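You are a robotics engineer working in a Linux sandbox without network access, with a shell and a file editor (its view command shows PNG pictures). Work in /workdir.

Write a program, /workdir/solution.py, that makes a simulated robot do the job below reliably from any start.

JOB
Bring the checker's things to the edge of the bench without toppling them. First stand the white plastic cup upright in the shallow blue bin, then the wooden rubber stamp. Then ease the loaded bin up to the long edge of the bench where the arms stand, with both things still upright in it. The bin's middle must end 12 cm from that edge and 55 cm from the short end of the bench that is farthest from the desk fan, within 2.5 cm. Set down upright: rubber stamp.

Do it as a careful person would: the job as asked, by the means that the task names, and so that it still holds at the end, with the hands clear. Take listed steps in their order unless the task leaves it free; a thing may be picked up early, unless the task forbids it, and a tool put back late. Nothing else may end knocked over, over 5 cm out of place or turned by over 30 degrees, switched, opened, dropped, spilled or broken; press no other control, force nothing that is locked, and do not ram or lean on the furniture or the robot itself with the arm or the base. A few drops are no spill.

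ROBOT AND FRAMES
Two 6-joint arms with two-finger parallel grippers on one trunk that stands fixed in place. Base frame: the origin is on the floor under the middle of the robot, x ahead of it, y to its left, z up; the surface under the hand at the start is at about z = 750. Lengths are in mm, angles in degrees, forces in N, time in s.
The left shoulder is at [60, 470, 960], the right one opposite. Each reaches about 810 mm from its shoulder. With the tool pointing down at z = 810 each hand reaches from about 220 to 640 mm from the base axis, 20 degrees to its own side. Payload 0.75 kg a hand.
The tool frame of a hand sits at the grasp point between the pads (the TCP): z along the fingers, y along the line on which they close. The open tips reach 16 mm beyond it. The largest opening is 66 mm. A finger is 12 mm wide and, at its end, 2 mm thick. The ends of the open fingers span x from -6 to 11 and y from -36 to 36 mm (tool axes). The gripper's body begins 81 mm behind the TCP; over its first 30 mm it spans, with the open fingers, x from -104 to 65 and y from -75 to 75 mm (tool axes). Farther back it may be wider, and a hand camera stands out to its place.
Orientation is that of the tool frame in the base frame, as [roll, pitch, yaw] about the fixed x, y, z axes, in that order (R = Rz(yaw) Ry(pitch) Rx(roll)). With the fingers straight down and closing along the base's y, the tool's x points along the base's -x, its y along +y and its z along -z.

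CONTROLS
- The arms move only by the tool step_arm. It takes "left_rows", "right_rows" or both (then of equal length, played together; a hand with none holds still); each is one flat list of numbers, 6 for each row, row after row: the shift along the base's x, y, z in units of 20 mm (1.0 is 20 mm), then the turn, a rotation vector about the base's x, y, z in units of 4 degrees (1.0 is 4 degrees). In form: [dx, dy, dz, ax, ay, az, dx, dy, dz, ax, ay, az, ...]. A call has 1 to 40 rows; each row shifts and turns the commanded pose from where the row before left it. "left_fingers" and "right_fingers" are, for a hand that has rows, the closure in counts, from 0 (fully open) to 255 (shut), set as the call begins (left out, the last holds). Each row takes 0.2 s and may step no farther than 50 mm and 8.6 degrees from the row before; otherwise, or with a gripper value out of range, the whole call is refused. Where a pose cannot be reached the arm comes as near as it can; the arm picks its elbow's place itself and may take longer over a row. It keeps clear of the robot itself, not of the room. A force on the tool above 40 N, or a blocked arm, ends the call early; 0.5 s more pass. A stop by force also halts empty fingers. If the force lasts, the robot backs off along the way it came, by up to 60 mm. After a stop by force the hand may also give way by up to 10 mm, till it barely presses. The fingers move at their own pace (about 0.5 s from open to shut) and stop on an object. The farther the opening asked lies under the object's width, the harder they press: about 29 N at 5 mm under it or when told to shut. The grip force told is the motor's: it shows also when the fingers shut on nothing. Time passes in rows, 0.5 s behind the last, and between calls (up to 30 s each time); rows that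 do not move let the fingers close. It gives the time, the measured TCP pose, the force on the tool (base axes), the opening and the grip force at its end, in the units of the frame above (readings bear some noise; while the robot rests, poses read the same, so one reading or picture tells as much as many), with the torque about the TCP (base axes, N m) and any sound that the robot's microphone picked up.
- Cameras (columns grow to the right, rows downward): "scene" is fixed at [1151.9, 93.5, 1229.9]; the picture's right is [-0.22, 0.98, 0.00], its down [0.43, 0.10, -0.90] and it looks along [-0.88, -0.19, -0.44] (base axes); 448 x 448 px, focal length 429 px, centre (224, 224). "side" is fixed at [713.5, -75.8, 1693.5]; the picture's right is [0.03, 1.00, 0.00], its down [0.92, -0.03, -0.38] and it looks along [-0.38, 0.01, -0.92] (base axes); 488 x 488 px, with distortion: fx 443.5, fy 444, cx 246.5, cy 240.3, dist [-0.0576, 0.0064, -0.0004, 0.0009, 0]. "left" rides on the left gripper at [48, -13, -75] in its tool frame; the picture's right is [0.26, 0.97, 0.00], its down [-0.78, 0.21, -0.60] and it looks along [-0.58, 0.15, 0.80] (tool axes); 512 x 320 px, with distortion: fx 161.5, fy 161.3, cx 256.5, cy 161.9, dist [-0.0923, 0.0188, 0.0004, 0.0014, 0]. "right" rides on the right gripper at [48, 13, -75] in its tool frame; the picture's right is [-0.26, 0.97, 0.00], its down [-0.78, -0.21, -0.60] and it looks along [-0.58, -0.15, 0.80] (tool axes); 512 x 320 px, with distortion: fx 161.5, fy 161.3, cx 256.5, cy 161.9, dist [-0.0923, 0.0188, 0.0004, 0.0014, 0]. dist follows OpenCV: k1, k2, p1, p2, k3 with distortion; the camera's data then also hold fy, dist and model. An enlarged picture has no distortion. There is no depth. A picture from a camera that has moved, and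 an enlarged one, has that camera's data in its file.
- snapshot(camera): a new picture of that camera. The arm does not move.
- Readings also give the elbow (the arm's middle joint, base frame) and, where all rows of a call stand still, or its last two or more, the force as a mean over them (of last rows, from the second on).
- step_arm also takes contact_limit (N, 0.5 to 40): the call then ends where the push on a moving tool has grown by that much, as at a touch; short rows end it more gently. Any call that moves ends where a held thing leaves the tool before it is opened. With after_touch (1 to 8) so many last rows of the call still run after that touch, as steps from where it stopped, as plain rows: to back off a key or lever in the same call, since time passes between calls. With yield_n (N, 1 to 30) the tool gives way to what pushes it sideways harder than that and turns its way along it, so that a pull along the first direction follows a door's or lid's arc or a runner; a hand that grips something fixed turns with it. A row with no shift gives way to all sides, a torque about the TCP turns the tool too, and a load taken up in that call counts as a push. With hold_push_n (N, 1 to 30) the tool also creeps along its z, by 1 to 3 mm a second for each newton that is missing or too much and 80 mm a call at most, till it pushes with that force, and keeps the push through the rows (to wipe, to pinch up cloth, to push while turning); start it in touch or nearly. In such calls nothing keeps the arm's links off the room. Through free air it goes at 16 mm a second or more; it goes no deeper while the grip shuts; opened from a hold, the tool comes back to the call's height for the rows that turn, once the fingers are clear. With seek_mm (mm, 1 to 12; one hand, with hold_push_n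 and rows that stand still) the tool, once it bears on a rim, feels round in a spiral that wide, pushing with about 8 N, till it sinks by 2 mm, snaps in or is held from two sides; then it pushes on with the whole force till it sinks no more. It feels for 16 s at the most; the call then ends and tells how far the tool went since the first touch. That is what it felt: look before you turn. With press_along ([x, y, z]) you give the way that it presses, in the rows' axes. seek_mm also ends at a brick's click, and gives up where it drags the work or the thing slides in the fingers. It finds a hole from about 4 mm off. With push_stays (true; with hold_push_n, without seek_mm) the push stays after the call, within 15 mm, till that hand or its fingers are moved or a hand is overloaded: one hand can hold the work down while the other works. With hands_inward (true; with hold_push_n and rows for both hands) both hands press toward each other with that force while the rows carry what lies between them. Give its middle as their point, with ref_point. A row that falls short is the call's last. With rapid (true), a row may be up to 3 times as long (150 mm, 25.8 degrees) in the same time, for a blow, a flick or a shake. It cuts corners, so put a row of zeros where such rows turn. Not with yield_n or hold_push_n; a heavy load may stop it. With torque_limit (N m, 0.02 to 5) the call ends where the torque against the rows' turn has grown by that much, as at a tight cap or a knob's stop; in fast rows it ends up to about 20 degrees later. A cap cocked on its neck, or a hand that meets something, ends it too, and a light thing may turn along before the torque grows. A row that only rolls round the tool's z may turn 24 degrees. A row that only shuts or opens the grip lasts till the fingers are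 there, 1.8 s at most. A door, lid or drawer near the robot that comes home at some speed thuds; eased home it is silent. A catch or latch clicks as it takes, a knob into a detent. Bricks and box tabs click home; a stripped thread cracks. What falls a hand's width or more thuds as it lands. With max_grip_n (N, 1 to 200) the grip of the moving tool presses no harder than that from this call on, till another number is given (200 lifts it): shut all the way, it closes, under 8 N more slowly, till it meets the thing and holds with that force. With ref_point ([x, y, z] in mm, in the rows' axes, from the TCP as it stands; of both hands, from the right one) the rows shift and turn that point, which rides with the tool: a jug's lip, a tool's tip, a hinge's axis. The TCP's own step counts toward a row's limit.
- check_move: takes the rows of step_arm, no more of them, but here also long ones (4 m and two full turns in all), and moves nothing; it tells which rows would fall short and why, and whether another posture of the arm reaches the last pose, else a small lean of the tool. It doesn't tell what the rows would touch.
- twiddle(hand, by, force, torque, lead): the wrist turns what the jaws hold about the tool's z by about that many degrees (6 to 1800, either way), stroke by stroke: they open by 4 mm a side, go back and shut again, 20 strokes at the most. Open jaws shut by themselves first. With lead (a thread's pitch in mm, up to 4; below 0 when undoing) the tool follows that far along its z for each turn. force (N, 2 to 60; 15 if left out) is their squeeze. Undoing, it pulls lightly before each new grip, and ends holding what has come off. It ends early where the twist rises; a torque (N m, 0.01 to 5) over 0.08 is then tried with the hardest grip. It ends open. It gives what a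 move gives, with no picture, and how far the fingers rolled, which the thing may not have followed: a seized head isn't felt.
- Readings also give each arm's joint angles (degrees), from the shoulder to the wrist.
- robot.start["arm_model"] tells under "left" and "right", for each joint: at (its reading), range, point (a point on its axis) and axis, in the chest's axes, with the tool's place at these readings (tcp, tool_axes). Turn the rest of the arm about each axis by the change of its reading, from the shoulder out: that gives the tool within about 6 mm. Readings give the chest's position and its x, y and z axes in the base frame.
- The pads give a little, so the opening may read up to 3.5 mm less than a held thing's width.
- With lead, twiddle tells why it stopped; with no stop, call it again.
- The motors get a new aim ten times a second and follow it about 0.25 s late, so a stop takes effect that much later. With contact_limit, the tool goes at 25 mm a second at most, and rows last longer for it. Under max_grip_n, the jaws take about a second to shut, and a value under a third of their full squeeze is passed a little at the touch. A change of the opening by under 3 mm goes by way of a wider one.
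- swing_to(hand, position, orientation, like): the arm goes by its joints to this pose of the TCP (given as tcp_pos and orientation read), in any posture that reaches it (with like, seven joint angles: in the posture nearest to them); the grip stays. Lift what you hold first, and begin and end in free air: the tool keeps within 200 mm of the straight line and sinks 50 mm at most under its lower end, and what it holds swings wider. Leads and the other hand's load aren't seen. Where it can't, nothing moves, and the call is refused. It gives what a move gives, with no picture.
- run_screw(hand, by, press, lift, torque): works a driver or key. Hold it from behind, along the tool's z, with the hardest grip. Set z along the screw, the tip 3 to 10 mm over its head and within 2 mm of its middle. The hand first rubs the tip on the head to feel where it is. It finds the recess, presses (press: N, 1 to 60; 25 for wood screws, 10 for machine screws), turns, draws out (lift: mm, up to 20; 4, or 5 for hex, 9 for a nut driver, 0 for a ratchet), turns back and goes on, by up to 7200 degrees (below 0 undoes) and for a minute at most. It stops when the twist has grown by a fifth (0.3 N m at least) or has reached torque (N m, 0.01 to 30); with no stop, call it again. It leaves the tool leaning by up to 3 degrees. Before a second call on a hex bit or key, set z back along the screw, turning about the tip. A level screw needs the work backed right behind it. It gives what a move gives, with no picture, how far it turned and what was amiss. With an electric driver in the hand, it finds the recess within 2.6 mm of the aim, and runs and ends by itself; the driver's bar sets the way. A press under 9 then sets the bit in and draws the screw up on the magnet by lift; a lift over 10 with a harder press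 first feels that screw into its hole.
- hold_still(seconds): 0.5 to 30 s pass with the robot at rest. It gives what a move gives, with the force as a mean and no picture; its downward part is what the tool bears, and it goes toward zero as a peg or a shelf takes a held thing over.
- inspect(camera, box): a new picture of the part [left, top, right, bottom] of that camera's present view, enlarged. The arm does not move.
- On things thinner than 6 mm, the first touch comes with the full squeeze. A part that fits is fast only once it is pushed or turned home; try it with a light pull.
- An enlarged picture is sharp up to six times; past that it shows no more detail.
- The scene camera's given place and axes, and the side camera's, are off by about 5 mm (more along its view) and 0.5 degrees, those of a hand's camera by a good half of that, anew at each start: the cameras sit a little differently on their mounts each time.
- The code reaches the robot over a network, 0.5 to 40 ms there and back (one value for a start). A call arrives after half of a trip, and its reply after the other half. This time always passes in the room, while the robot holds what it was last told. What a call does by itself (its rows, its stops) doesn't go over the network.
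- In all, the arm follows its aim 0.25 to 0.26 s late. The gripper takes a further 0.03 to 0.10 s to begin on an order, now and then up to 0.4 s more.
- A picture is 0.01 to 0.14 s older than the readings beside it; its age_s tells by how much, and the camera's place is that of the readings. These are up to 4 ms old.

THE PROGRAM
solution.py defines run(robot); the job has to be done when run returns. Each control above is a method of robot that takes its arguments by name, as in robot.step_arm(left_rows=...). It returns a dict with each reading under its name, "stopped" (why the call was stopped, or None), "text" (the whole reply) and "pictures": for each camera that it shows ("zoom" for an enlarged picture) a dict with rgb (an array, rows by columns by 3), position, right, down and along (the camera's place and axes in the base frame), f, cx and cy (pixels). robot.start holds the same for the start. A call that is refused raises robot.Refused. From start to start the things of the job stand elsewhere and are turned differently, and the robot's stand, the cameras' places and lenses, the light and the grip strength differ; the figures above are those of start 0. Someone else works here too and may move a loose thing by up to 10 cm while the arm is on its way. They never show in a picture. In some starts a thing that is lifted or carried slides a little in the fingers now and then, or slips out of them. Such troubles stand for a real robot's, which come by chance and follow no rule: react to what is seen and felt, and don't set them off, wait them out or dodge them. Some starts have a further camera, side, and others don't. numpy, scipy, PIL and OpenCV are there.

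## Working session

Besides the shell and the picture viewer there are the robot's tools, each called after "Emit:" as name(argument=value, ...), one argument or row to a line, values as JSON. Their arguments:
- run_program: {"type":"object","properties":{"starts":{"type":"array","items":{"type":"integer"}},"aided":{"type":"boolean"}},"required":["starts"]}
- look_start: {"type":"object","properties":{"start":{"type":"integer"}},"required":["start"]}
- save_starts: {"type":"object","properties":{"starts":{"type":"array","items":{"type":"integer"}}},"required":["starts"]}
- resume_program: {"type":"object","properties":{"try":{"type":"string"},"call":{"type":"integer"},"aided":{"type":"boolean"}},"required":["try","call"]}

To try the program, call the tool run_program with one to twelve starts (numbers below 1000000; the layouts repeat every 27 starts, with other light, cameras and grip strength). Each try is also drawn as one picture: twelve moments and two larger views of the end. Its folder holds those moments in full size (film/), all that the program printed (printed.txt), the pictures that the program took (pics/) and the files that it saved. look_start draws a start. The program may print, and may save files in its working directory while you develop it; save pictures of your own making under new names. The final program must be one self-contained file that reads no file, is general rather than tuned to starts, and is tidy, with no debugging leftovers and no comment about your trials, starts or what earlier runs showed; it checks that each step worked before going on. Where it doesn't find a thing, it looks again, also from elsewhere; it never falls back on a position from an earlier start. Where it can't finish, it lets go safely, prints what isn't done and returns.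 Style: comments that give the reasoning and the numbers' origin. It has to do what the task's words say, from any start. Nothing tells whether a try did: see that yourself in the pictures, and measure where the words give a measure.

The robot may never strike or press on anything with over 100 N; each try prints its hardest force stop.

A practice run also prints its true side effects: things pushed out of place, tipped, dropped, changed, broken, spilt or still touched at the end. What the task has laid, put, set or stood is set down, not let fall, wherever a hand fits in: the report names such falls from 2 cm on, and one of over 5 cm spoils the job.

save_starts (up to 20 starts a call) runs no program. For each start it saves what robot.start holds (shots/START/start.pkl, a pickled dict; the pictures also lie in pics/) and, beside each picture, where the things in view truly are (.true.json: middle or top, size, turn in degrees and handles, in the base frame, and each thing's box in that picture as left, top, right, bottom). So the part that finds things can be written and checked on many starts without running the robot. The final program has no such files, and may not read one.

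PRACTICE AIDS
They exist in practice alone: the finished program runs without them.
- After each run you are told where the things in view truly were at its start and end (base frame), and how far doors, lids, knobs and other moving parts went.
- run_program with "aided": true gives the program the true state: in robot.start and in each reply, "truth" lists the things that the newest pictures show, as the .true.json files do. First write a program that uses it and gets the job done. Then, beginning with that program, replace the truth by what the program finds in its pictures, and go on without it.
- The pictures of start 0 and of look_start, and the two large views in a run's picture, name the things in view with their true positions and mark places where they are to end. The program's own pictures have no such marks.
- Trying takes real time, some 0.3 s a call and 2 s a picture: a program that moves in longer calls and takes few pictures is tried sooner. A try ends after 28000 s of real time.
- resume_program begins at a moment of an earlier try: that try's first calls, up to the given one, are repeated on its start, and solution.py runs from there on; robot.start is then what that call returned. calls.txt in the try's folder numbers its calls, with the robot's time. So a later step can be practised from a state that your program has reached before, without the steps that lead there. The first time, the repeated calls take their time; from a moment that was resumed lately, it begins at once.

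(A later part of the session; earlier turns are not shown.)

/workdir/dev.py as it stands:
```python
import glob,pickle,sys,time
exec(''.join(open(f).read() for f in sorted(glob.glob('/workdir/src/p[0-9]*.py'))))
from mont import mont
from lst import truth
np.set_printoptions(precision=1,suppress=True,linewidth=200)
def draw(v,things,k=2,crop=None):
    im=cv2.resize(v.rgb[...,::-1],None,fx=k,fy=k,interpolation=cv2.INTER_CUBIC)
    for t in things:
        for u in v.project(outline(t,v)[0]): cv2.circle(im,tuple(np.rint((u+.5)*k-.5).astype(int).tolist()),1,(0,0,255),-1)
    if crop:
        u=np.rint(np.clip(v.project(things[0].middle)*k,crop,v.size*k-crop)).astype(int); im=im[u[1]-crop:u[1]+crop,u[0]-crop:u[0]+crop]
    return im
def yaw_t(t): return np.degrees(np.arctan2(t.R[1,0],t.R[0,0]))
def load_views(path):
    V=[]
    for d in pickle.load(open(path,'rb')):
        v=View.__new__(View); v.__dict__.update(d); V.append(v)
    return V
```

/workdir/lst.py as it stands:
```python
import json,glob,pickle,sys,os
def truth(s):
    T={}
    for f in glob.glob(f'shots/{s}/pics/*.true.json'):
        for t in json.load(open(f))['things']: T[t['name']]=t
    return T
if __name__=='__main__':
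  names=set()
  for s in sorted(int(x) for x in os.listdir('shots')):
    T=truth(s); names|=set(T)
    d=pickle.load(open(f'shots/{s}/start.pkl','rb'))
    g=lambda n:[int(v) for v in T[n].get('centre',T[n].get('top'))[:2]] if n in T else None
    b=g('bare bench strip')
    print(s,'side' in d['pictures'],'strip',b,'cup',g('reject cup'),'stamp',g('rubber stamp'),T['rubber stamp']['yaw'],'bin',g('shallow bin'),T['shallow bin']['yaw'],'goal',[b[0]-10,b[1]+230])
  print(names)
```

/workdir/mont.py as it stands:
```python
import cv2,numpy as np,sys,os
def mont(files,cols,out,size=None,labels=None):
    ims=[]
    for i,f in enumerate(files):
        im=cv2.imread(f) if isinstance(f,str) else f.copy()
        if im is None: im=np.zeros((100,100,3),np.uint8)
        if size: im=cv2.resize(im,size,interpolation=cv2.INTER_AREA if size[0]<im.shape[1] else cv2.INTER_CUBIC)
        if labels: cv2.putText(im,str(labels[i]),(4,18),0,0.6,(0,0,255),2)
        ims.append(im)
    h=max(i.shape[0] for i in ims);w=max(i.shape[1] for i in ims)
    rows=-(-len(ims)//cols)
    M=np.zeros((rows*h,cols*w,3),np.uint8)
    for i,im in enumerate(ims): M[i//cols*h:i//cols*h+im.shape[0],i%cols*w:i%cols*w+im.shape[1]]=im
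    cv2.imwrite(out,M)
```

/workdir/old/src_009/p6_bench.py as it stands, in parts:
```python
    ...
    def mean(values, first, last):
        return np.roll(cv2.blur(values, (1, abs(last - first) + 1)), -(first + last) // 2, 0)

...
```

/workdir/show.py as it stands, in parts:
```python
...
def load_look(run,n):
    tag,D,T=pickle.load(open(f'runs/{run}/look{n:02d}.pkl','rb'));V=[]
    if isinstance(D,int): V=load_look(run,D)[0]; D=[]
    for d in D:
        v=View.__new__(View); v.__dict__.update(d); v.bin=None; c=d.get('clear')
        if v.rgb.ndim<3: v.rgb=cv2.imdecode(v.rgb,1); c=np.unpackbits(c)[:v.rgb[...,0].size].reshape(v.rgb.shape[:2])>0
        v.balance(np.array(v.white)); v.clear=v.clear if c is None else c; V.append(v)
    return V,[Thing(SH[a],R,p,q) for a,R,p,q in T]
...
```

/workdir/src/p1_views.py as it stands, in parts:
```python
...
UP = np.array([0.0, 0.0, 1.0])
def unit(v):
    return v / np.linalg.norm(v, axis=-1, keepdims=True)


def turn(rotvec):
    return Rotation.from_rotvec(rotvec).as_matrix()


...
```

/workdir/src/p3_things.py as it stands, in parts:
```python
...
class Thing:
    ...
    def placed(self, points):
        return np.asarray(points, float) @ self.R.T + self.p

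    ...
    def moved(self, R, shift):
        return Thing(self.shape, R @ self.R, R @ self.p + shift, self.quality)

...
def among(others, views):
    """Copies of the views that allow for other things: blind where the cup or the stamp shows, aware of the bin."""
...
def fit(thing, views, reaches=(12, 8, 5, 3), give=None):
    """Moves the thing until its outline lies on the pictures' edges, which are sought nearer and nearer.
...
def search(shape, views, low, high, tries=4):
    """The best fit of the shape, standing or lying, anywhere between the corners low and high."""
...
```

```bash
cd /workdir && cat show.py slides.py; ls runs | tail -20; for r in 013_start32 013_start47 015_start35; do echo == $r; grep -E "hand stamp|held|TROUBLE|STOPPED" runs/$r/log.txt | grep -A1 "hand stamp" | head -40; done
```

```text
from dev import *
SH={s.name:s for s in(CUP,STAMP,BIN)}
def load_look(run,n):
    tag,D,T=pickle.load(open(f'runs/{run}/look{n:02d}.pkl','rb'));V=[]
    if isinstance(D,int): V=load_look(run,D)[0]; D=[]
    for d in D:
        v=View.__new__(View); v.__dict__.update(d); v.bin=None; c=d.get('clear')
        if v.rgb.ndim<3: v.rgb=cv2.imdecode(v.rgb,1); c=np.unpackbits(c)[:v.rgb[...,0].size].reshape(v.rgb.shape[:2])>0
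        v.balance(np.array(v.white)); v.clear=v.clear if c is None else c; V.append(v)
    return V,[Thing(SH[a],R,p,q) for a,R,p,q in T]
if __name__=='__main__':
    ims=[]
    for a in sys.argv[1:]:
        run,ns=a.split(':')
        for n in ns.split(','):
            V,T=load_look(run,int(n)); T=T[:1]
            r=[draw(V[0],T,1)]+[draw(v,T,2,160) if T else cv2.resize(v.rgb[...,::-1],(320,320)) for v in V[1:] if v.camera in('scene','side')][:2]
            ims.append(np.hstack(r+[np.zeros((320,320,3),np.uint8)]*(3-len(r))))
    mont(ims,1 if len(ims)<4 else 2,'v/a.png')
import glob,re,sys,numpy as np
for f in sorted(glob.glob('runs/%s*/log.txt'%sys.argv[1])):
    out=[];last=None;z=None
    for l in open(f):
        nums=lambda s:np.array([float(x) for x in re.findall(r'-?\d+\.?\d*',s)])
        if ' way cost' in l: out.append('| '+l.split()[4][0]+' t'+l.split('tilt')[1].split()[0]); last=None
        if ' take True' in l and len(out) and last is None: out.append('F%.0f'%float(l.split()[-1])); first=True; last=0
        if ' hand ' in l and 'look' in l: name=l.split()[4]
        if '  held' in l:
            a=re.findall(r'\[([^\]]*)\]',l); p,ax=nums(a[0]),nums(a[1]); low=float(l.split('low')[1])
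            g=p+ax/57.3*(62 if name=='stamp' else 88)   # gripped point in tool axes
            out.append('%s(%.0f,%.0f)'%(name[0] if first else '',g[0],g[2])); first=False
        if 'STOPPED' in l: out.append('STOP')
        if ' take False' in l: out.append('moved')
        if ' slide ' in l: last=0; out.append(''); break
    print(f[5:-8],' '.join(out))
011_start23
011_start24
011_start25
011_start26
011_start28
011_start46
011_start48
012_start19
013_start31
013_start32
013_start36
013_start39
013_start46
013_start47
014_start19
015_start29
015_start31
015_start35
015_start36
015_start39
== 013_start32
 169 look 17 hand stamp [356.3 139.9 770.7] tilt 0.9 yaw 90.0 q 0.81;
 169   held [34.1  0.1 27. ] [-36.5  -0.1 -44.1] gap 23.6 slid 1.11 low 770.5
 174 look 18 hand stamp [359.9 145.3 868.4] tilt 3.9 yaw 88.7 q 0.82;
 174   held [34.2  0.2 25.6] [-39.4  -0.3 -41.6] gap 23.6 slid 1.14 low 866.5
--
 185 look 19 hand stamp [356.9 143.7 768.9] tilt 2.9 yaw 89.9 q 0.80;
 185   held [34.2  0.1 26.7] [-37.3  -0.4 -43.5] gap 23.6 slid 0.64 low 767.63
 191 look 20 hand stamp [357.3 143.  751.2] tilt 1.5 yaw 89.3 q 0.81;
 191   held [35.   0.2 25.9] [-38.   -0.5 -42.8] gap 23.6 slid 0.99 low 750.82
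 244 look 28 hand stamp [357.3 141.1 766.7] tilt 0.9 yaw 90.0 q 0.80;
 244   held [30.3  0.4 24.7] [-36.5  -0.1 -44.2] gap 22.5 slid 1.46 low 766.36
 250 look 29 hand stamp [362.  148.2 873.6] tilt 1.2 yaw 90.8 q 0.81;
 250   held [29.5  0.2 24.6] [-36.   -0.2 -44.5] gap 22.5 slid 1.97 low 873.25
 260 look 30 hand stamp [ 612.8 -161.1  877.1] tilt 1.2 yaw 29.8 q 0.68;
 260   held [29.2  0.2 21.5] [-36.   -0.2 -44.6] gap 20.3 slid 5.06 low 877.09
 268 look 32 hand stamp [ 613.8 -162.1  772.7] tilt 1.4 yaw 29.9 q 0.07;
 268   held [29.3  0.1 21.4] [-35.8  -0.2 -44.7] gap 20.3 slid 5.29 low 772.63
 276 look 33 hand stamp [ 615.4 -160.6  753.6] tilt 1.6 yaw 30.0 q 0.00;
 276   held [29.2  0.1 21.4] [-35.8  -0.2 -44.7] gap 20.3 slid 5.29 low 753.44
== 013_start47
 191 look 17 hand stamp [444.2 183.8 773.6] tilt 0.0 yaw 116.2 q 0.72;
 191   held [-0.5  0.3 42.9] [ -0.    0.2 -57.3] gap 24.3 slid 0.78 low 773.6
 197 look 18 hand stamp [448.5 179.6 868.8] tilt 0.2 yaw 116.9 q 0.76;
 197   held [-0.2  0.1 43.1] [ -0.2   0.4 -57.3] gap 24.3 slid 0.94 low 868.54
 204 look 19 hand stamp [343.   50.  870.8] tilt 0.4 yaw 89.9 q 0.70;
 204   held [-0.4  0.1 42.9] [  0.5   0.3 -57.3] gap 24.3 slid 0.74 low 870.46
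 212 look 21 hand stamp [342.2  50.2 769.7] tilt 0.0 yaw 89.8 q 0.73;
 212   held [-0.4  0.  42.5] [  0.9   0.3 -57.3] gap 24.3 slid 0.71 low 769.55
 217 look 22 hand stamp [341.6  50.5 751. ] tilt 0.0 yaw 89.7 q 0.75;
 217   held [-0.5 -0.  42. ] [  1.6   0.3 -57.3] gap 24.3 slid 1.04 low 750.77
 256 look 27 hand stamp [341.   52.1 772.4] tilt 0.8 yaw 90.5 q 0.72;
 256   held [33.1  0.5 27.6] [-35.7  -0.2 -44.8] gap 24.1 slid 2.24 low 772.01
 261 look 28 hand stamp [345.8  55.5 870. ] tilt 2.5 yaw 88.8 q 0.62;
 261   held [34.7  0.5 26.3] [-35.   -0.1 -45.3] gap 22.9 slid 4.59 low 868.81
 269 look 29 hand stamp [587.6 -63.5 875.7] tilt 0.9 yaw 28.7 q 0.55;
 269   held [34.2  0.3 26.8] [-34.8  -0.1 -45.5] gap 22.9 slid 4.33 low 875.24
 274 look 31 hand stamp [584.7 -64.5 776.4] tilt 6.2 yaw 30.2 q 0.56;
 274   held [34.9  0.3 25. ] [-39.4  -0.1 -41.6] gap 22.9 slid 2.28 low 773.35
 282 look 32 hand stamp [580.2 -64.  758.4] tilt 11.8 yaw 30.5 q 0.30;
 282   held [39.6  0.3 16.9] [-47.3  -0.1 -32.4] gap 22.9 slid 2.35 low 752.56
 290 look 33 hand stamp [585.6 -62.6 760.7] tilt 1.4 yaw 29.7 q 0.48;
 290   held [41.5  0.2 13.6] [-48.3  -0.1 -30.8] gap 22.9 slid 4.25 low 760.1
 298 look 34 hand stamp [586.7 -61.4 760.5] tilt 0.5 yaw 30.1 q 0.47;
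 298   held [42.6  0.2 11.2] [-49.1  -0.1 -29.6] gap 22.9 slid 5.59 low 760.17
== 015_start35
 232 look 21 hand stamp [355.9 265.2 775. ] tilt 0.9 yaw 83.8 q 0.58;
 232   held [-0.   0.2 40.8] [ -0.3  -0.  -57.3] gap 24.0 slid 1.05 low 774.85
 237 look 22 hand stamp [361.  261.5 870.7] tilt 1.1 yaw 83.5 q 0.60;
 237   held [-0.3  0.2 40.6] [  0.1   0.1 -57.3] gap 24.0 slid 1.07 low 870.45
 244 look 23 hand stamp [335.4  49.1 870.4] tilt 1.4 yaw 59.8 q 0.67;
 244   held [ 0.   0.2 40.6] [  0.7   0.1 -57.3] gap 24.0 slid 0.54 low 870.2
 252 look 25 hand stamp [334.4  49.5 771.8] tilt 2.9 yaw 59.7 q 0.71;
 252   held [ 0.2 -0.2 39.3] [  3.1   0.3 -57.2] gap 24.0 slid 2.52 low 770.72
 258 look 26 hand stamp [336.5  50.2 750.9] tilt 2.3 yaw 60.1 q 0.74;
 258   held [ 1.3 -0.8 39.7] [  1.2   0.5 -57.3] gap 23.9 slid 2.2 low 750.24
 292 look 31 hand stamp [336.2  49.6 770. ] tilt 0.7 yaw 60.2 q 0.73;
 292   held [15.6 -0.3 38.3] [-18.5  -0.1 -54.2] gap 23.9 slid 1.62 low 769.76
 298 look 32 hand stamp [340.8  57.9 871.8] tilt 2.0 yaw 60.5 q 0.73;
 298   held [15.1 -0.7 38.8] [-18.   -0.  -54.4] gap 23.9 slid 1.5 low 870.92
 305 look 33 hand stamp [ 569.9 -128.3  873.4] tilt 1.1 yaw 14.8 q 0.59;
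 305   held [14.9 -1.1 39.3] [-18.    0.1 -54.4] gap 23.9 slid 1.59 low 873.21
 312 look 35 hand stamp [ 570.5 -127.   774.4] tilt 1.2 yaw 14.9 q 0.84;
 312   held [14.7 -1.1 40. ] [-18.5   0.2 -54.2] gap 23.9 slid 2.14 low 774.25
 319 look 36 hand stamp [ 569.5 -130.4  753.3] tilt 1.8 yaw 14.5 q 0.41;
 319   held [16.4 -1.3 39.2] [-20.    0.2 -53.7] gap 23.9 slid 1.52 low 752.71
```

```bash
cd /workdir && python3 show.py 013_start32:30,32,33 013_start47:31,32,33,34 015_start35:36 && python3 -c "
from PIL import Image; print(Image.open('v/a.png').size)"
```

```text
(2304, 1280)
```

View /workdir/v/a.png

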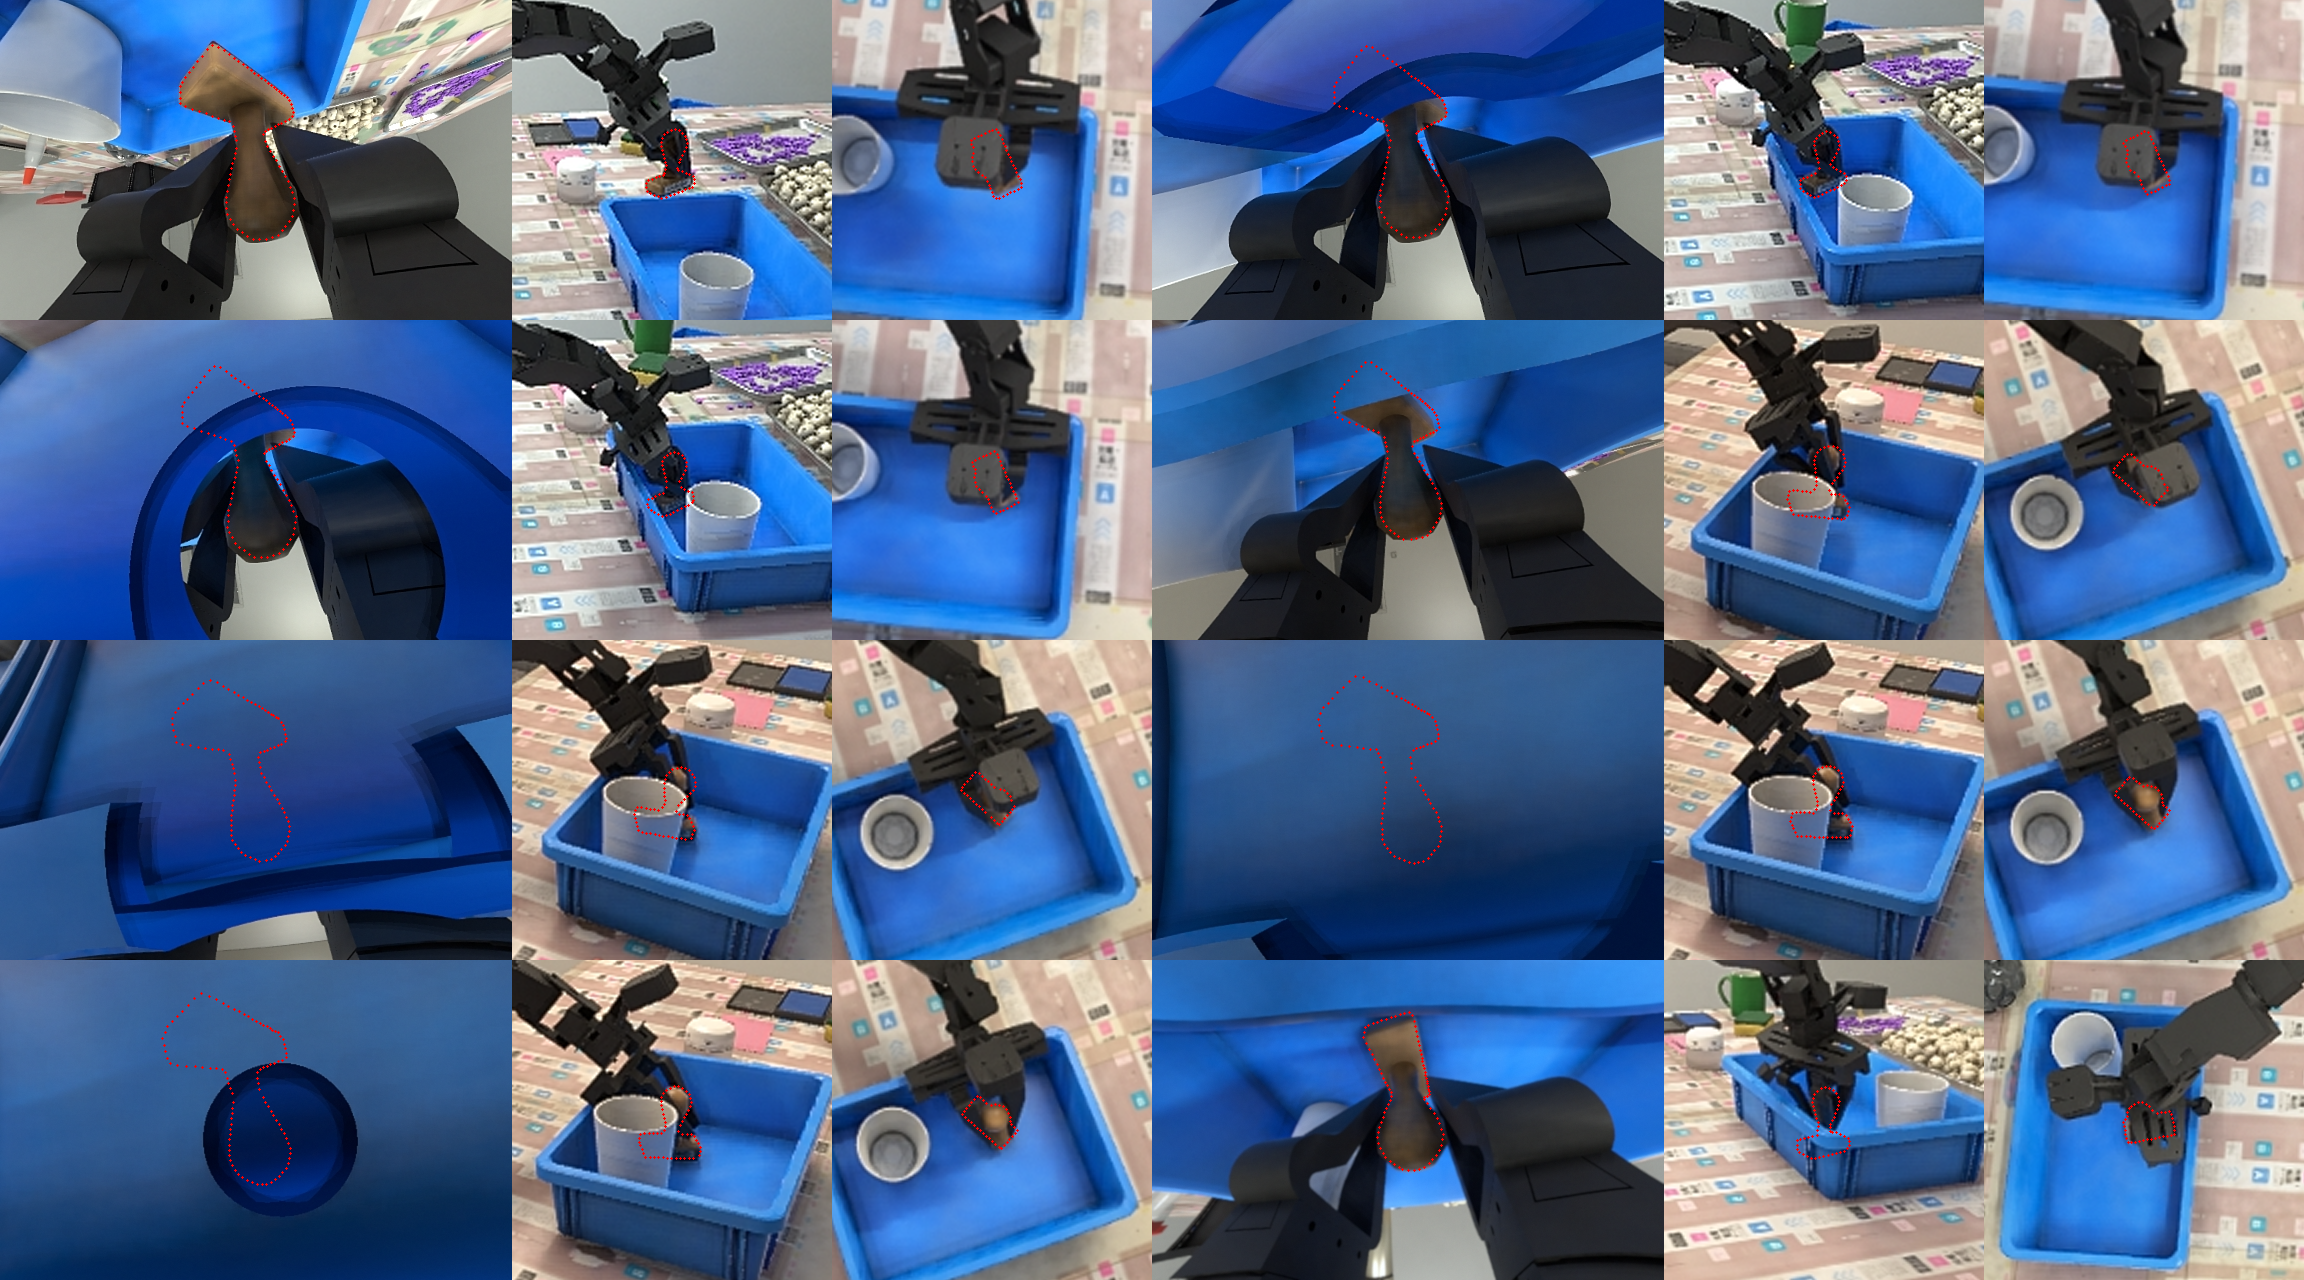

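```bash
cd /workdir && ls runs/015_start35 | head -8; sed -n 40,75p runs/015_start35/calls.txt | cut -c1-260; grep -B12 -A12 "TROUBLE" runs/015_start35/log.txt | cut -c1-170 | head -70
```

```text
calls.txt
film
film.png
log.txt
look01.pkl
look02.pkl
look03.pkl
look04.pkl
40 66.4 s snapshot
41 66.4 s snapshot
42 69.1 s step_arm
43 69.2 s snapshot
44 69.3 s snapshot
45 69.4 s snapshot
46 71.3 s step_arm
47 73.2 s step_arm
48 75.0 s step_arm
49 75.0 s snapshot
50 75.1 s snapshot
51 75.2 s snapshot
52 77.8 s step_arm
53 77.9 s snapshot
54 78.1 s snapshot
55 78.1 s snapshot
56 82.1 s step_arm
57 83.2 s step_arm
58 83.3 s snapshot
59 83.4 s snapshot
60 83.5 s snapshot
61 86.7 s step_arm
62 87.8 s step_arm
63 89.0 s step_arm
64 89.0 s snapshot
65 89.1 s snapshot
66 89.2 s snapshot
67 91.3 s step_arm
68 92.9 s step_arm
69 94.4 s step_arm
70 94.5 s snapshot
71 94.6 s snapshot
72 94.6 s snapshot
73 96.5 s step_arm
74 98.0 s step_arm
75 99.5 s step_arm
 163  move right [ 606.6 -167.5  833.5] [2.3 1.4 5.4] [ 0.3 -0.9  0.2]
 164  reg right [0. 0. 0.] [-0. -0. -0.]
 165 look 12 hand cup [ 633.5 -193.2  760. ] tilt 1.6 yaw -29.7 q 0.91;
 165   held [ 39.6 -31.8  70.6] [-27.2  -2.8 -50.3] gap 4.3 slid 7.05 low 759.4
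 172  move right [ 606.4 -167.7  832.3] [ 0.7 -0.1  6.5] [ 0.1 -0.3 -0.1]
 173  reg right [0. 0. 0.] [ 0. -0. -0.]
 174 look 13 hand cup [ 630.7 -195.2  762. ] tilt 1.1 yaw -30.0 q 0.88;
 174   held [ 37.8 -32.2  68.8] [-27.   -2.6 -50.5] gap 4.5 slid 9.32 low 761.69
 181  move right [ 606.2 -167.9  830. ] [3.8 1.  8.5] [ 0.7 -0.9 -0. ]
 182  reg right [0. 0. 0.] [-0. -0.  0.]
 184 look 14 hand cup [ 633.8 -193.8  762.4] tilt 1.3 yaw -30.1 q 0.88;
 184   held [ 37.7 -32.4  67.8] [-27.2  -2.4 -50.3] gap 4.4 slid 10.14 low 762.01
 184 TROUBLE the cup does not come down
 187 STOPPED stopped in row 2 (right hand): the force on the tool passed its limit at 40 N (the readings are from after the stop); the commanded pose is now the measured 
 187 TROUBLE a move was stopped: stopped in row 2 (right hand): the force on the tool passed its limit at 40 N (the readings are from after the stop); the commanded pose 
 190  move right [ 610.8 -167.2  895.1] [ -3.6  -0.  -21.9] [-0.7  2.  -0.1]
 192  move right [ 610.8 -167.2  915.1] [ 2.1  1.4 -0.3] [-0.1  0.1  0.2]
 195  reg left [-0.1 -0.3 -0.4] [ 0.2  0.  -0. ]
 196  reg right [0.2 0.  0.4] [-0.2  0.1  0. ]
 198 look 15 ok bin [ 609.4 -106.5  750. ] tilt 0.0 yaw -179.8 q 0.72;
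 199 look 16 ok cup [ 633.8 -198.9  754. ] tilt 0.0 yaw 1.7 q 0.93;
 199 look 17 ok stamp [355.5 265.9 750. ] tilt 0.0 yaw 84.8 q 0.80;
 201 way cost 10.4 left [355.5 265.9 791. ] yaw -35 tilt 0 RELAY
 205  move right [ 310. -560. 1060.] [-3.2  0.3 16.9] [ 2.  -1.2 -0.4]
 209  move left [355.5 265.9 900. ] [-1.1  0.7 -2.3] [-0.   0.5  0. ]
 211  reg left [-0.1 -0.3  0.2] [-0.1 -0.1  0.1]
 213 look 18 ok stamp [355.6 265.4 750. ] tilt 0.0 yaw 84.3 q 0.81;
```

```bash
cd /workdir && grep -B36 -m1 "TROUBLE" runs/015_start35/log.txt | cut -c1-170 | head -28; python3 show.py 015_start35:8,9,11,12,13,14
```

```text
 111  reg right [-0.6 -0.  -0. ] [-0. -0. -0.]
 113 look 5 ok cup [ 290.5 -187.7  750. ] tilt 0.0 yaw -2.4 q 0.84;
 115  move right [ 260.  -171.8  835.3] [-0.4  0.8  1.3] [-0.1 -0.1  0.2]
 116  reg right [-0.  -0.2 -0.5] [ 0.  -0.  -0.1]
 119 look 6 ok cup [ 291.1 -187.3  750. ] tilt 0.0 yaw -7.8 q 0.84;
 121 take True 4.4 33.3
 127  move right [ 259.8 -171.2  861.3] [-0.5 -0.7 -2.2] [-0.3  0.3  0.4]
 128  reg right [-0.5  0.7  0.3] [ 0.1 -0.2 -0.1]
 130 look 7 hand cup [ 291.2 -186.7  776.2] tilt 1.2 yaw -7.6 q 0.74;
 130   held [ 41.8 -28.9  74.9] [-27.3  -4.2 -50.2] gap 4.4 slid 2.98 low 775.71
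 134  move right [ 259.8 -171.2  956.3] [ 2.5  3.8 -0.6] [ 0.2 -0.  -0.2]
 134  reg right [ 0.3 -0.9  0.8] [ 0.  -0.   0.1]
 136 look 8 hand cup [ 295.  -183.   873.2] tilt 2.4 yaw -8.8 q 0.71;
 136   held [ 41.4 -29.5  74.6] [-26.7  -3.9 -50.6] gap 4.4 slid 3.46 low 872.1
 136 lift True
 142  move right [ 607.  -167.8  957.1] [-0.   0.3  1.6] [ 0.1 -0.1 -0.1]
 144  reg right [-1.3  0.2 -1.1] [-0.1 -0.  -0.1]
 146 look 9 hand cup [ 628.  -196.8  875.8] tilt 1.1 yaw -30.1 q 0.81;
 146   held [ 42.3 -30.8  72.9] [-27.5  -3.4 -50.2] gap 4.4 slid 4.32 low 875.41
 146 look 10 ok bin [ 607.9 -105.5  750. ] tilt 0.0 yaw -0.1 q 0.73;
 153  move right [ 606.9 -167.2  856.3] [-1.5 -0.6 -3.6] [-0.2  0.4 -0.2]
 155  reg right [0. 0. 0.] [0. 0. 0.]
 157 look 11 hand cup [ 627.5 -196.5  772.3] tilt 0.9 yaw -30.0 q 0.91;
 157   held [ 40.9 -31.4  71.5] [-27.5  -3.1 -50.2] gap 4.3 slid 5.87 low 772.02
 163  move right [ 606.6 -167.5  833.5] [2.3 1.4 5.4] [ 0.3 -0.9  0.2]
 164  reg right [0. 0. 0.] [-0. -0. -0.]
 165 look 12 hand cup [ 633.5 -193.2  760. ] tilt 1.6 yaw -29.7 q 0.91;
 165   held [ 39.6 -31.8  70.6] [-27.2  -2.8 -50.3] gap 4.3 slid 7.05 low 759.4
```

View /workdir/v/a.png

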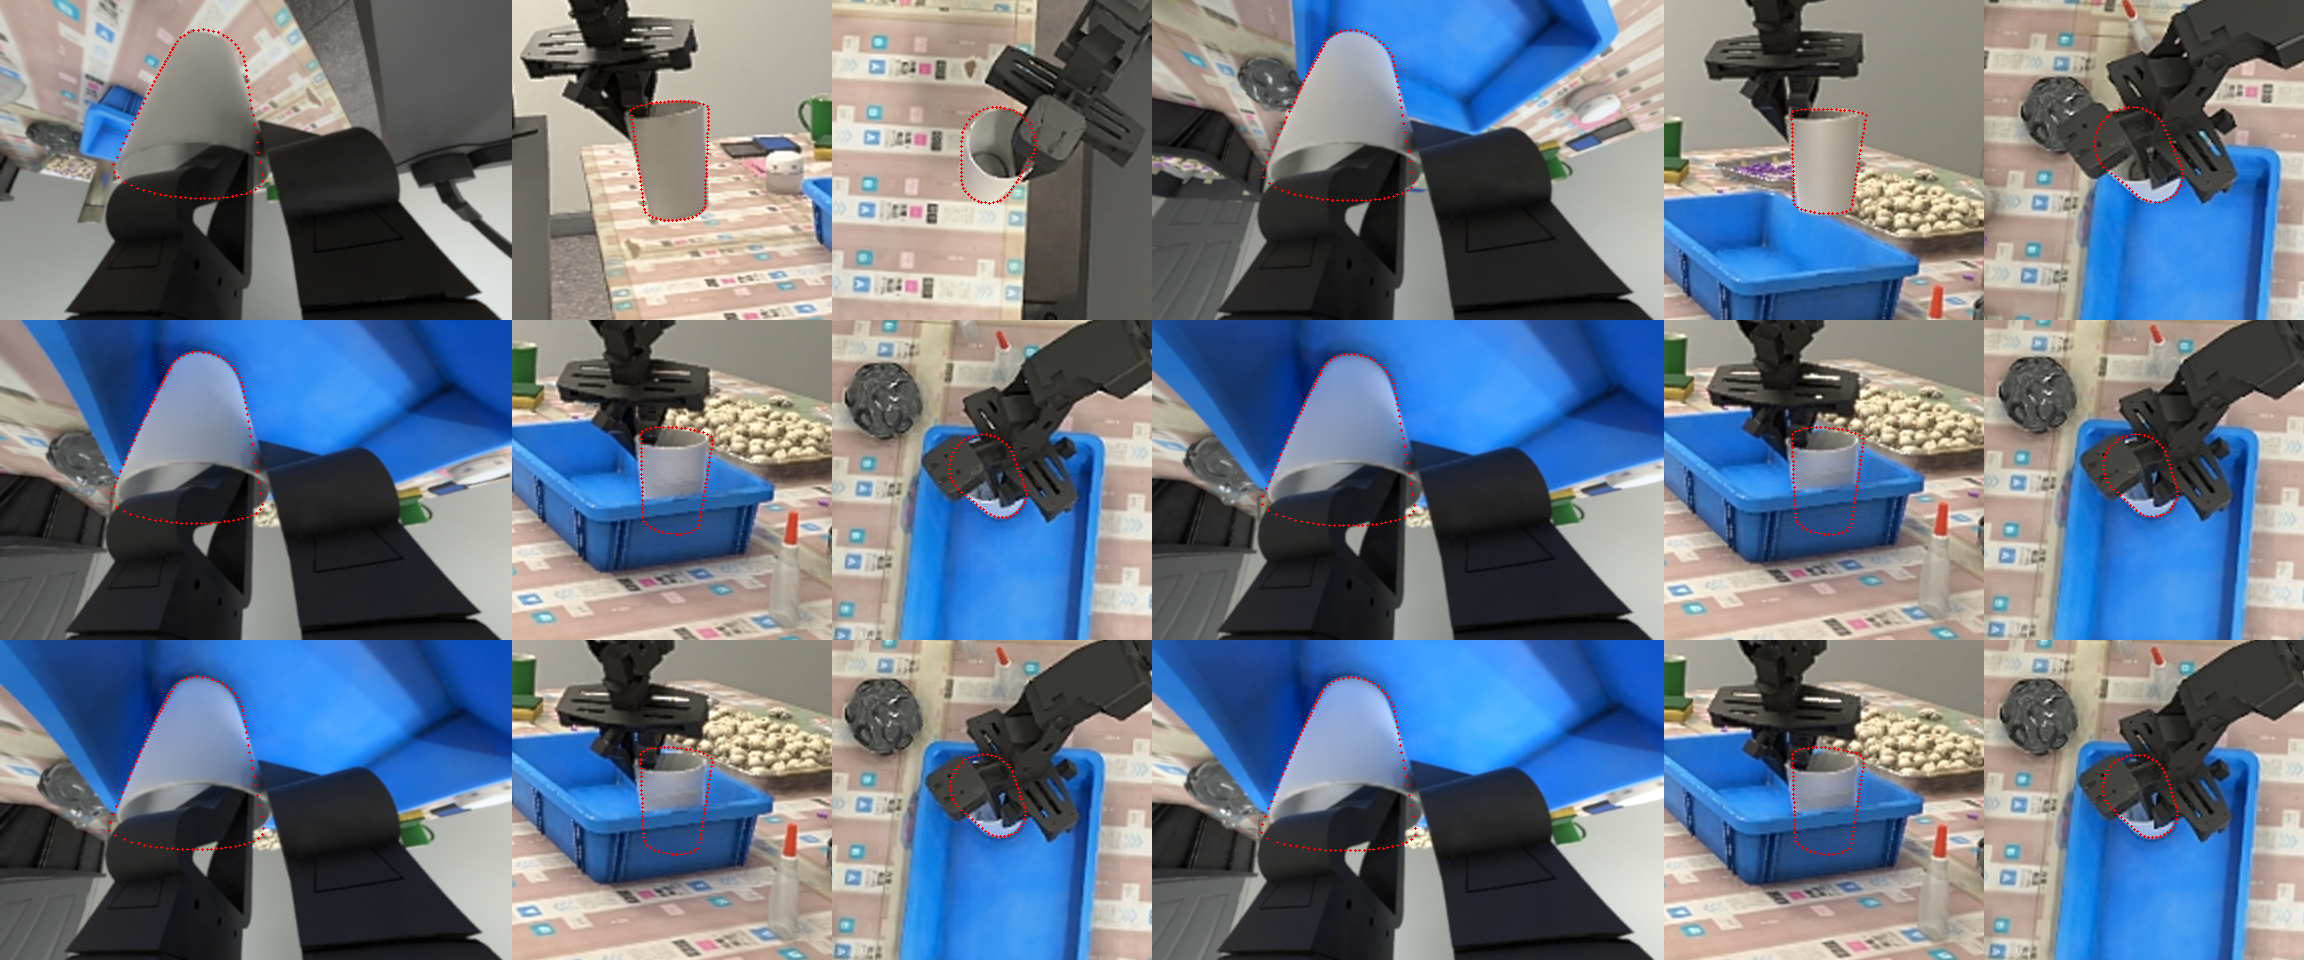

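```bash
cd /workdir && cat dev.py | head -30; cat > t30.py <<'E'
from show import *
import glob,re
rows=[]
for f in sorted(glob.glob('runs/01[35]*/log.txt')):
    run=f.split('/')[1]
    for l in open(f):
        m=re.search(r'look (\d+) hand',l)
        if not m: continue
        V,T=load_look(run,int(m.group(1))); thing=T[0]; v=V[0]
        side=1 if v.camera=='left' else -1
        right, along = unit(np.array([0.256 * side, 0.967, 0])), np.array([-0.577, 0.153 * side, 0.803])
        along = unit(along - right * (along @ right)); mR=np.array([right, np.cross(along, right), along]).T
        R=v.R@mR.T; p=v.C-R@np.array([48.3,-12.8*side,-75.1])
        shifts = [np.r_[axis, 0, 0, 0] for axis in (R * [4, 1, 5]).T]
        twists = np.radians([R[:, 0], 6 * R[:, 1], 4 * thing.R[:, 2]])
        give = np.r_[shifts, np.c_[np.cross(twists, thing.middle - p), twists]].T
        seen=among(T[1:],V); out=[]
        for drop,swing in itertools.product((0,10,20,-10,-20),np.radians((0,-12,12))):
            sw=turn(swing*R[:,1]); o=fit(thing.moved(sw,p-sw@p-drop*UP),seen,(8,5,3,3),give)
            out.append((o.quality,np.linalg.norm(o.placed(thing.shape.points)-thing.placed(thing.shape.points),axis=1).mean()))
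        out=np.array(out); wrong=out[out[:,1]>6]
        print(run,m.group(1),thing.shape.name,'q %.2f'%out[0,0],'wrong %.2f'%(wrong[:,0].max() if len(wrong) else 0),'d %.0f'%(wrong[wrong[:,0].argmax(),1] if len(wrong) else 0),flush=True)
E
timeout 550 python3 t30.py > v/t30.txt; awk '{m=$5-$7; if (m<0.2) print}' v/t30.txt; wc -l v/t30.txt
```

```text
import glob,pickle,sys,time
exec(''.join(open(f).read() for f in sorted(glob.glob('/workdir/src/p[0-9]*.py'))))
from mont import mont
from lst import truth
np.set_printoptions(precision=1,suppress=True,linewidth=200)
def draw(v,things,k=2,crop=None):
    im=cv2.resize(v.rgb[...,::-1],None,fx=k,fy=k,interpolation=cv2.INTER_CUBIC)
    for t in things:
        for u in v.project(outline(t,v)[0]): cv2.circle(im,tuple(np.rint((u+.5)*k-.5).astype(int).tolist()),1,(0,0,255),-1)
    if crop:
        u=np.rint(np.clip(v.project(things[0].middle)*k,crop,v.size*k-crop)).astype(int); im=im[u[1]-crop:u[1]+crop,u[0]-crop:u[0]+crop]
    return im
def yaw_t(t): return np.degrees(np.arctan2(t.R[1,0],t.R[0,0]))
def load_views(path):
    V=[]
    for d in pickle.load(open(path,'rb')):
        v=View.__new__(View); v.__dict__.update(d); V.append(v)
    return V
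013_start31 7 cup q 0.80 wrong 0.69 d 8
013_start31 8 cup q 0.84 wrong 0.69 d 8
013_start31 11 cup q 0.81 wrong 0.76 d 9
013_start31 12 cup q 0.75 wrong 0.70 d 10
013_start31 17 stamp q 0.74 wrong 0.75 d 6
013_start31 18 stamp q 0.74 wrong 0.63 d 7
013_start31 19 stamp q 0.85 wrong 0.74 d 7
013_start31 21 stamp q 0.79 wrong 0.69 d 6
013_start31 22 stamp q 0.68 wrong 0.68 d 8
013_start31 30 stamp q 0.66 wrong 0.48 d 9
013_start31 41 stamp q 0.64 wrong 0.46 d 9
013_start31 52 stamp q 0.59 wrong 0.43 d 9
013_start31 72 stamp q 0.59 wrong 0.42 d 13
013_start32 7 cup q 0.86 wrong 0.67 d 7
013_start32 8 cup q 0.86 wrong 0.71 d 8
013_start32 9 cup q 0.92 wrong 0.74 d 8
013_start32 11 cup q 0.94 wrong 0.87 d 7
013_start32 12 cup q 0.93 wrong 0.83 d 9
013_start32 17 stamp q 0.80 wrong 0.61 d 7
013_start32 30 stamp q 0.68 wrong 0.49 d 11
013_start32 32 stamp q 0.07 wrong 0.11 d 6
013_start32 33 stamp q 0.00 wrong 0.00 d 9
013_start36 7 cup q 0.80 wrong 0.63 d 7
013_start36 11 cup q 0.91 wrong 0.80 d 20
013_start36 12 cup q 0.82 wrong 0.77 d 23
013_start36 20 stamp q 0.71 wrong 0.52 d 8
013_start36 31 stamp q 0.70 wrong 0.51 d 8
013_start36 41 stamp q 0.53 wrong 0.38 d 14
013_start39 7 cup q 0.78 wrong 0.70 d 19
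013_start39 8 cup q 0.82 wrong 0.73 d 8
013_start39 9 cup q 0.89 wrong 0.78 d 9
013_start39 11 cup q 0.85 wrong 0.79 d 8
013_start39 12 cup q 0.79 wrong 0.75 d 14
013_start39 21 stamp q 0.54 wrong 0.41 d 10
013_start39 22 stamp q 0.55 wrong 0.43 d 6
013_start46 7 cup q 0.80 wrong 0.76 d 7
013_start46 8 cup q 0.79 wrong 0.70 d 10
013_start46 9 cup q 0.89 wrong 0.82 d 6
013_start46 11 cup q 0.85 wrong 0.77 d 21
013_start46 12 cup q 0.77 wrong 0.74 d 7
013_start46 18 stamp q 0.67 wrong 0.64 d 7
013_start46 19 stamp q 0.81 wrong 0.76 d 8
013_start46 21 stamp q 0.81 wrong 0.80 d 6
013_start46 22 stamp q 0.82 wrong 0.65 d 7
013_start46 29 stamp q 0.61 wrong 0.70 d 6
013_start46 32 stamp q 0.80 wrong 0.80 d 8
013_start46 33 stamp q 0.79 wrong 0.80 d 8
013_start47 7 cup q 0.83 wrong 0.71 d 7
013_start47 11 cup q 0.91 wrong 0.82 d 10
013_start47 12 cup q 0.83 wrong 0.80 d 6
013_start47 17 stamp q 0.72 wrong 0.71 d 7
013_start47 18 stamp q 0.76 wrong 0.74 d 6
013_start47 19 stamp q 0.69 wrong 0.68 d 11
013_start47 21 stamp q 0.73 wrong 0.71 d 7
013_start47 22 stamp q 0.75 wrong 0.70 d 7
013_start47 28 stamp q 0.64 wrong 0.46 d 11
013_start47 29 stamp q 0.58 wrong 0.40 d 13
013_start47 32 stamp q 0.29 wrong 0.23 d 10
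013_start47 33 stamp q 0.48 wrong 0.47 d 10
013_start47 34 stamp q 0.46 wrong 0.42 d 10
015_start29 9 cup q 0.81 wrong 0.71 d 10
015_start29 10 cup q 0.77 wrong 0.64 d 7
015_start29 11 cup q 0.89 wrong 0.72 d 13
015_start29 13 cup q 0.93 wrong 0.81 d 8
015_start29 14 cup q 0.92 wrong 0.77 d 8
015_start31 7 cup q 0.63 wrong 0.68 d 6
015_start31 8 cup q 0.72 wrong 0.77 d 6
015_start31 9 cup q 0.78 wrong 0.66 d 16
015_start31 11 cup q 0.85 wrong 0.80 d 9
015_start31 12 cup q 0.80 wrong 0.75 d 10
015_start31 18 stamp q 0.65 wrong 0.59 d 10
015_start31 19 stamp q 0.76 wrong 0.76 d 7
015_start31 21 stamp q 0.74 wrong 0.71 d 6
015_start31 22 stamp q 0.77 wrong 0.70 d 7
015_start31 28 stamp q 0.64 wrong 0.69 d 6
015_start31 29 stamp q 0.50 wrong 0.34 d 11
015_start31 31 stamp q 0.74 wrong 0.59 d 7
015_start31 32 stamp q 0.79 wrong 0.67 d 7
015_start35 7 cup q 0.74 wrong 0.70 d 7
015_start35 8 cup q 0.73 wrong 0.66 d 6
015_start35 9 cup q 0.81 wrong 0.78 d 7
015_start35 11 cup q 0.92 wrong 0.90 d 8
015_start35 12 cup q 0.91 wrong 0.91 d 7
015_start35 13 cup q 0.90 wrong 0.87 d 7
015_start35 14 cup q 0.88 wrong 0.87 d 7
015_start35 21 stamp q 0.57 wrong 0.56 d 6
015_start35 22 stamp q 0.62 wrong 0.54 d 6
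015_start35 23 stamp q 0.68 wrong 0.68 d 6
015_start35 25 stamp q 0.68 wrong 0.62 d 7
015_start35 26 stamp q 0.75 wrong 0.68 d 7
015_start35 33 stamp q 0.57 wrong 0.56 d 6
015_start35 36 stamp q 0.41 wrong 0.45 d 8
015_start36 9 cup q 0.78 wrong 0.65 d 7
015_start36 10 cup q 0.79 wrong 0.72 d 6
015_start36 11 cup q 0.88 wrong 0.70 d 7
015_start36 13 cup q 0.93 wrong 0.82 d 8
015_start36 14 cup q 0.88 wrong 0.86 d 6
015_start36 20 stamp q 0.83 wrong 0.69 d 7
015_start36 21 stamp q 0.80 wrong 0.66 d 7
015_start36 29 stamp q 0.82 wrong 0.67 d 9
015_start36 31 stamp q 0.76 wrong 0.61 d 6
015_start36 33 stamp q 0.77 wrong 0.73 d 8
015_start36 34 stamp q 0.55 wrong 0.39 d 10
015_start39 9 cup q 0.80 wrong 0.81 d 6
015_start39 10 cup q 0.83 wrong 0.66 d 8
015_start39 11 cup q 0.87 wrong 0.73 d 10
015_start39 13 cup q 0.87 wrong 0.77 d 7
015_start39 14 cup q 0.82 wrong 0.75 d 19
184 v/t30.txt
```

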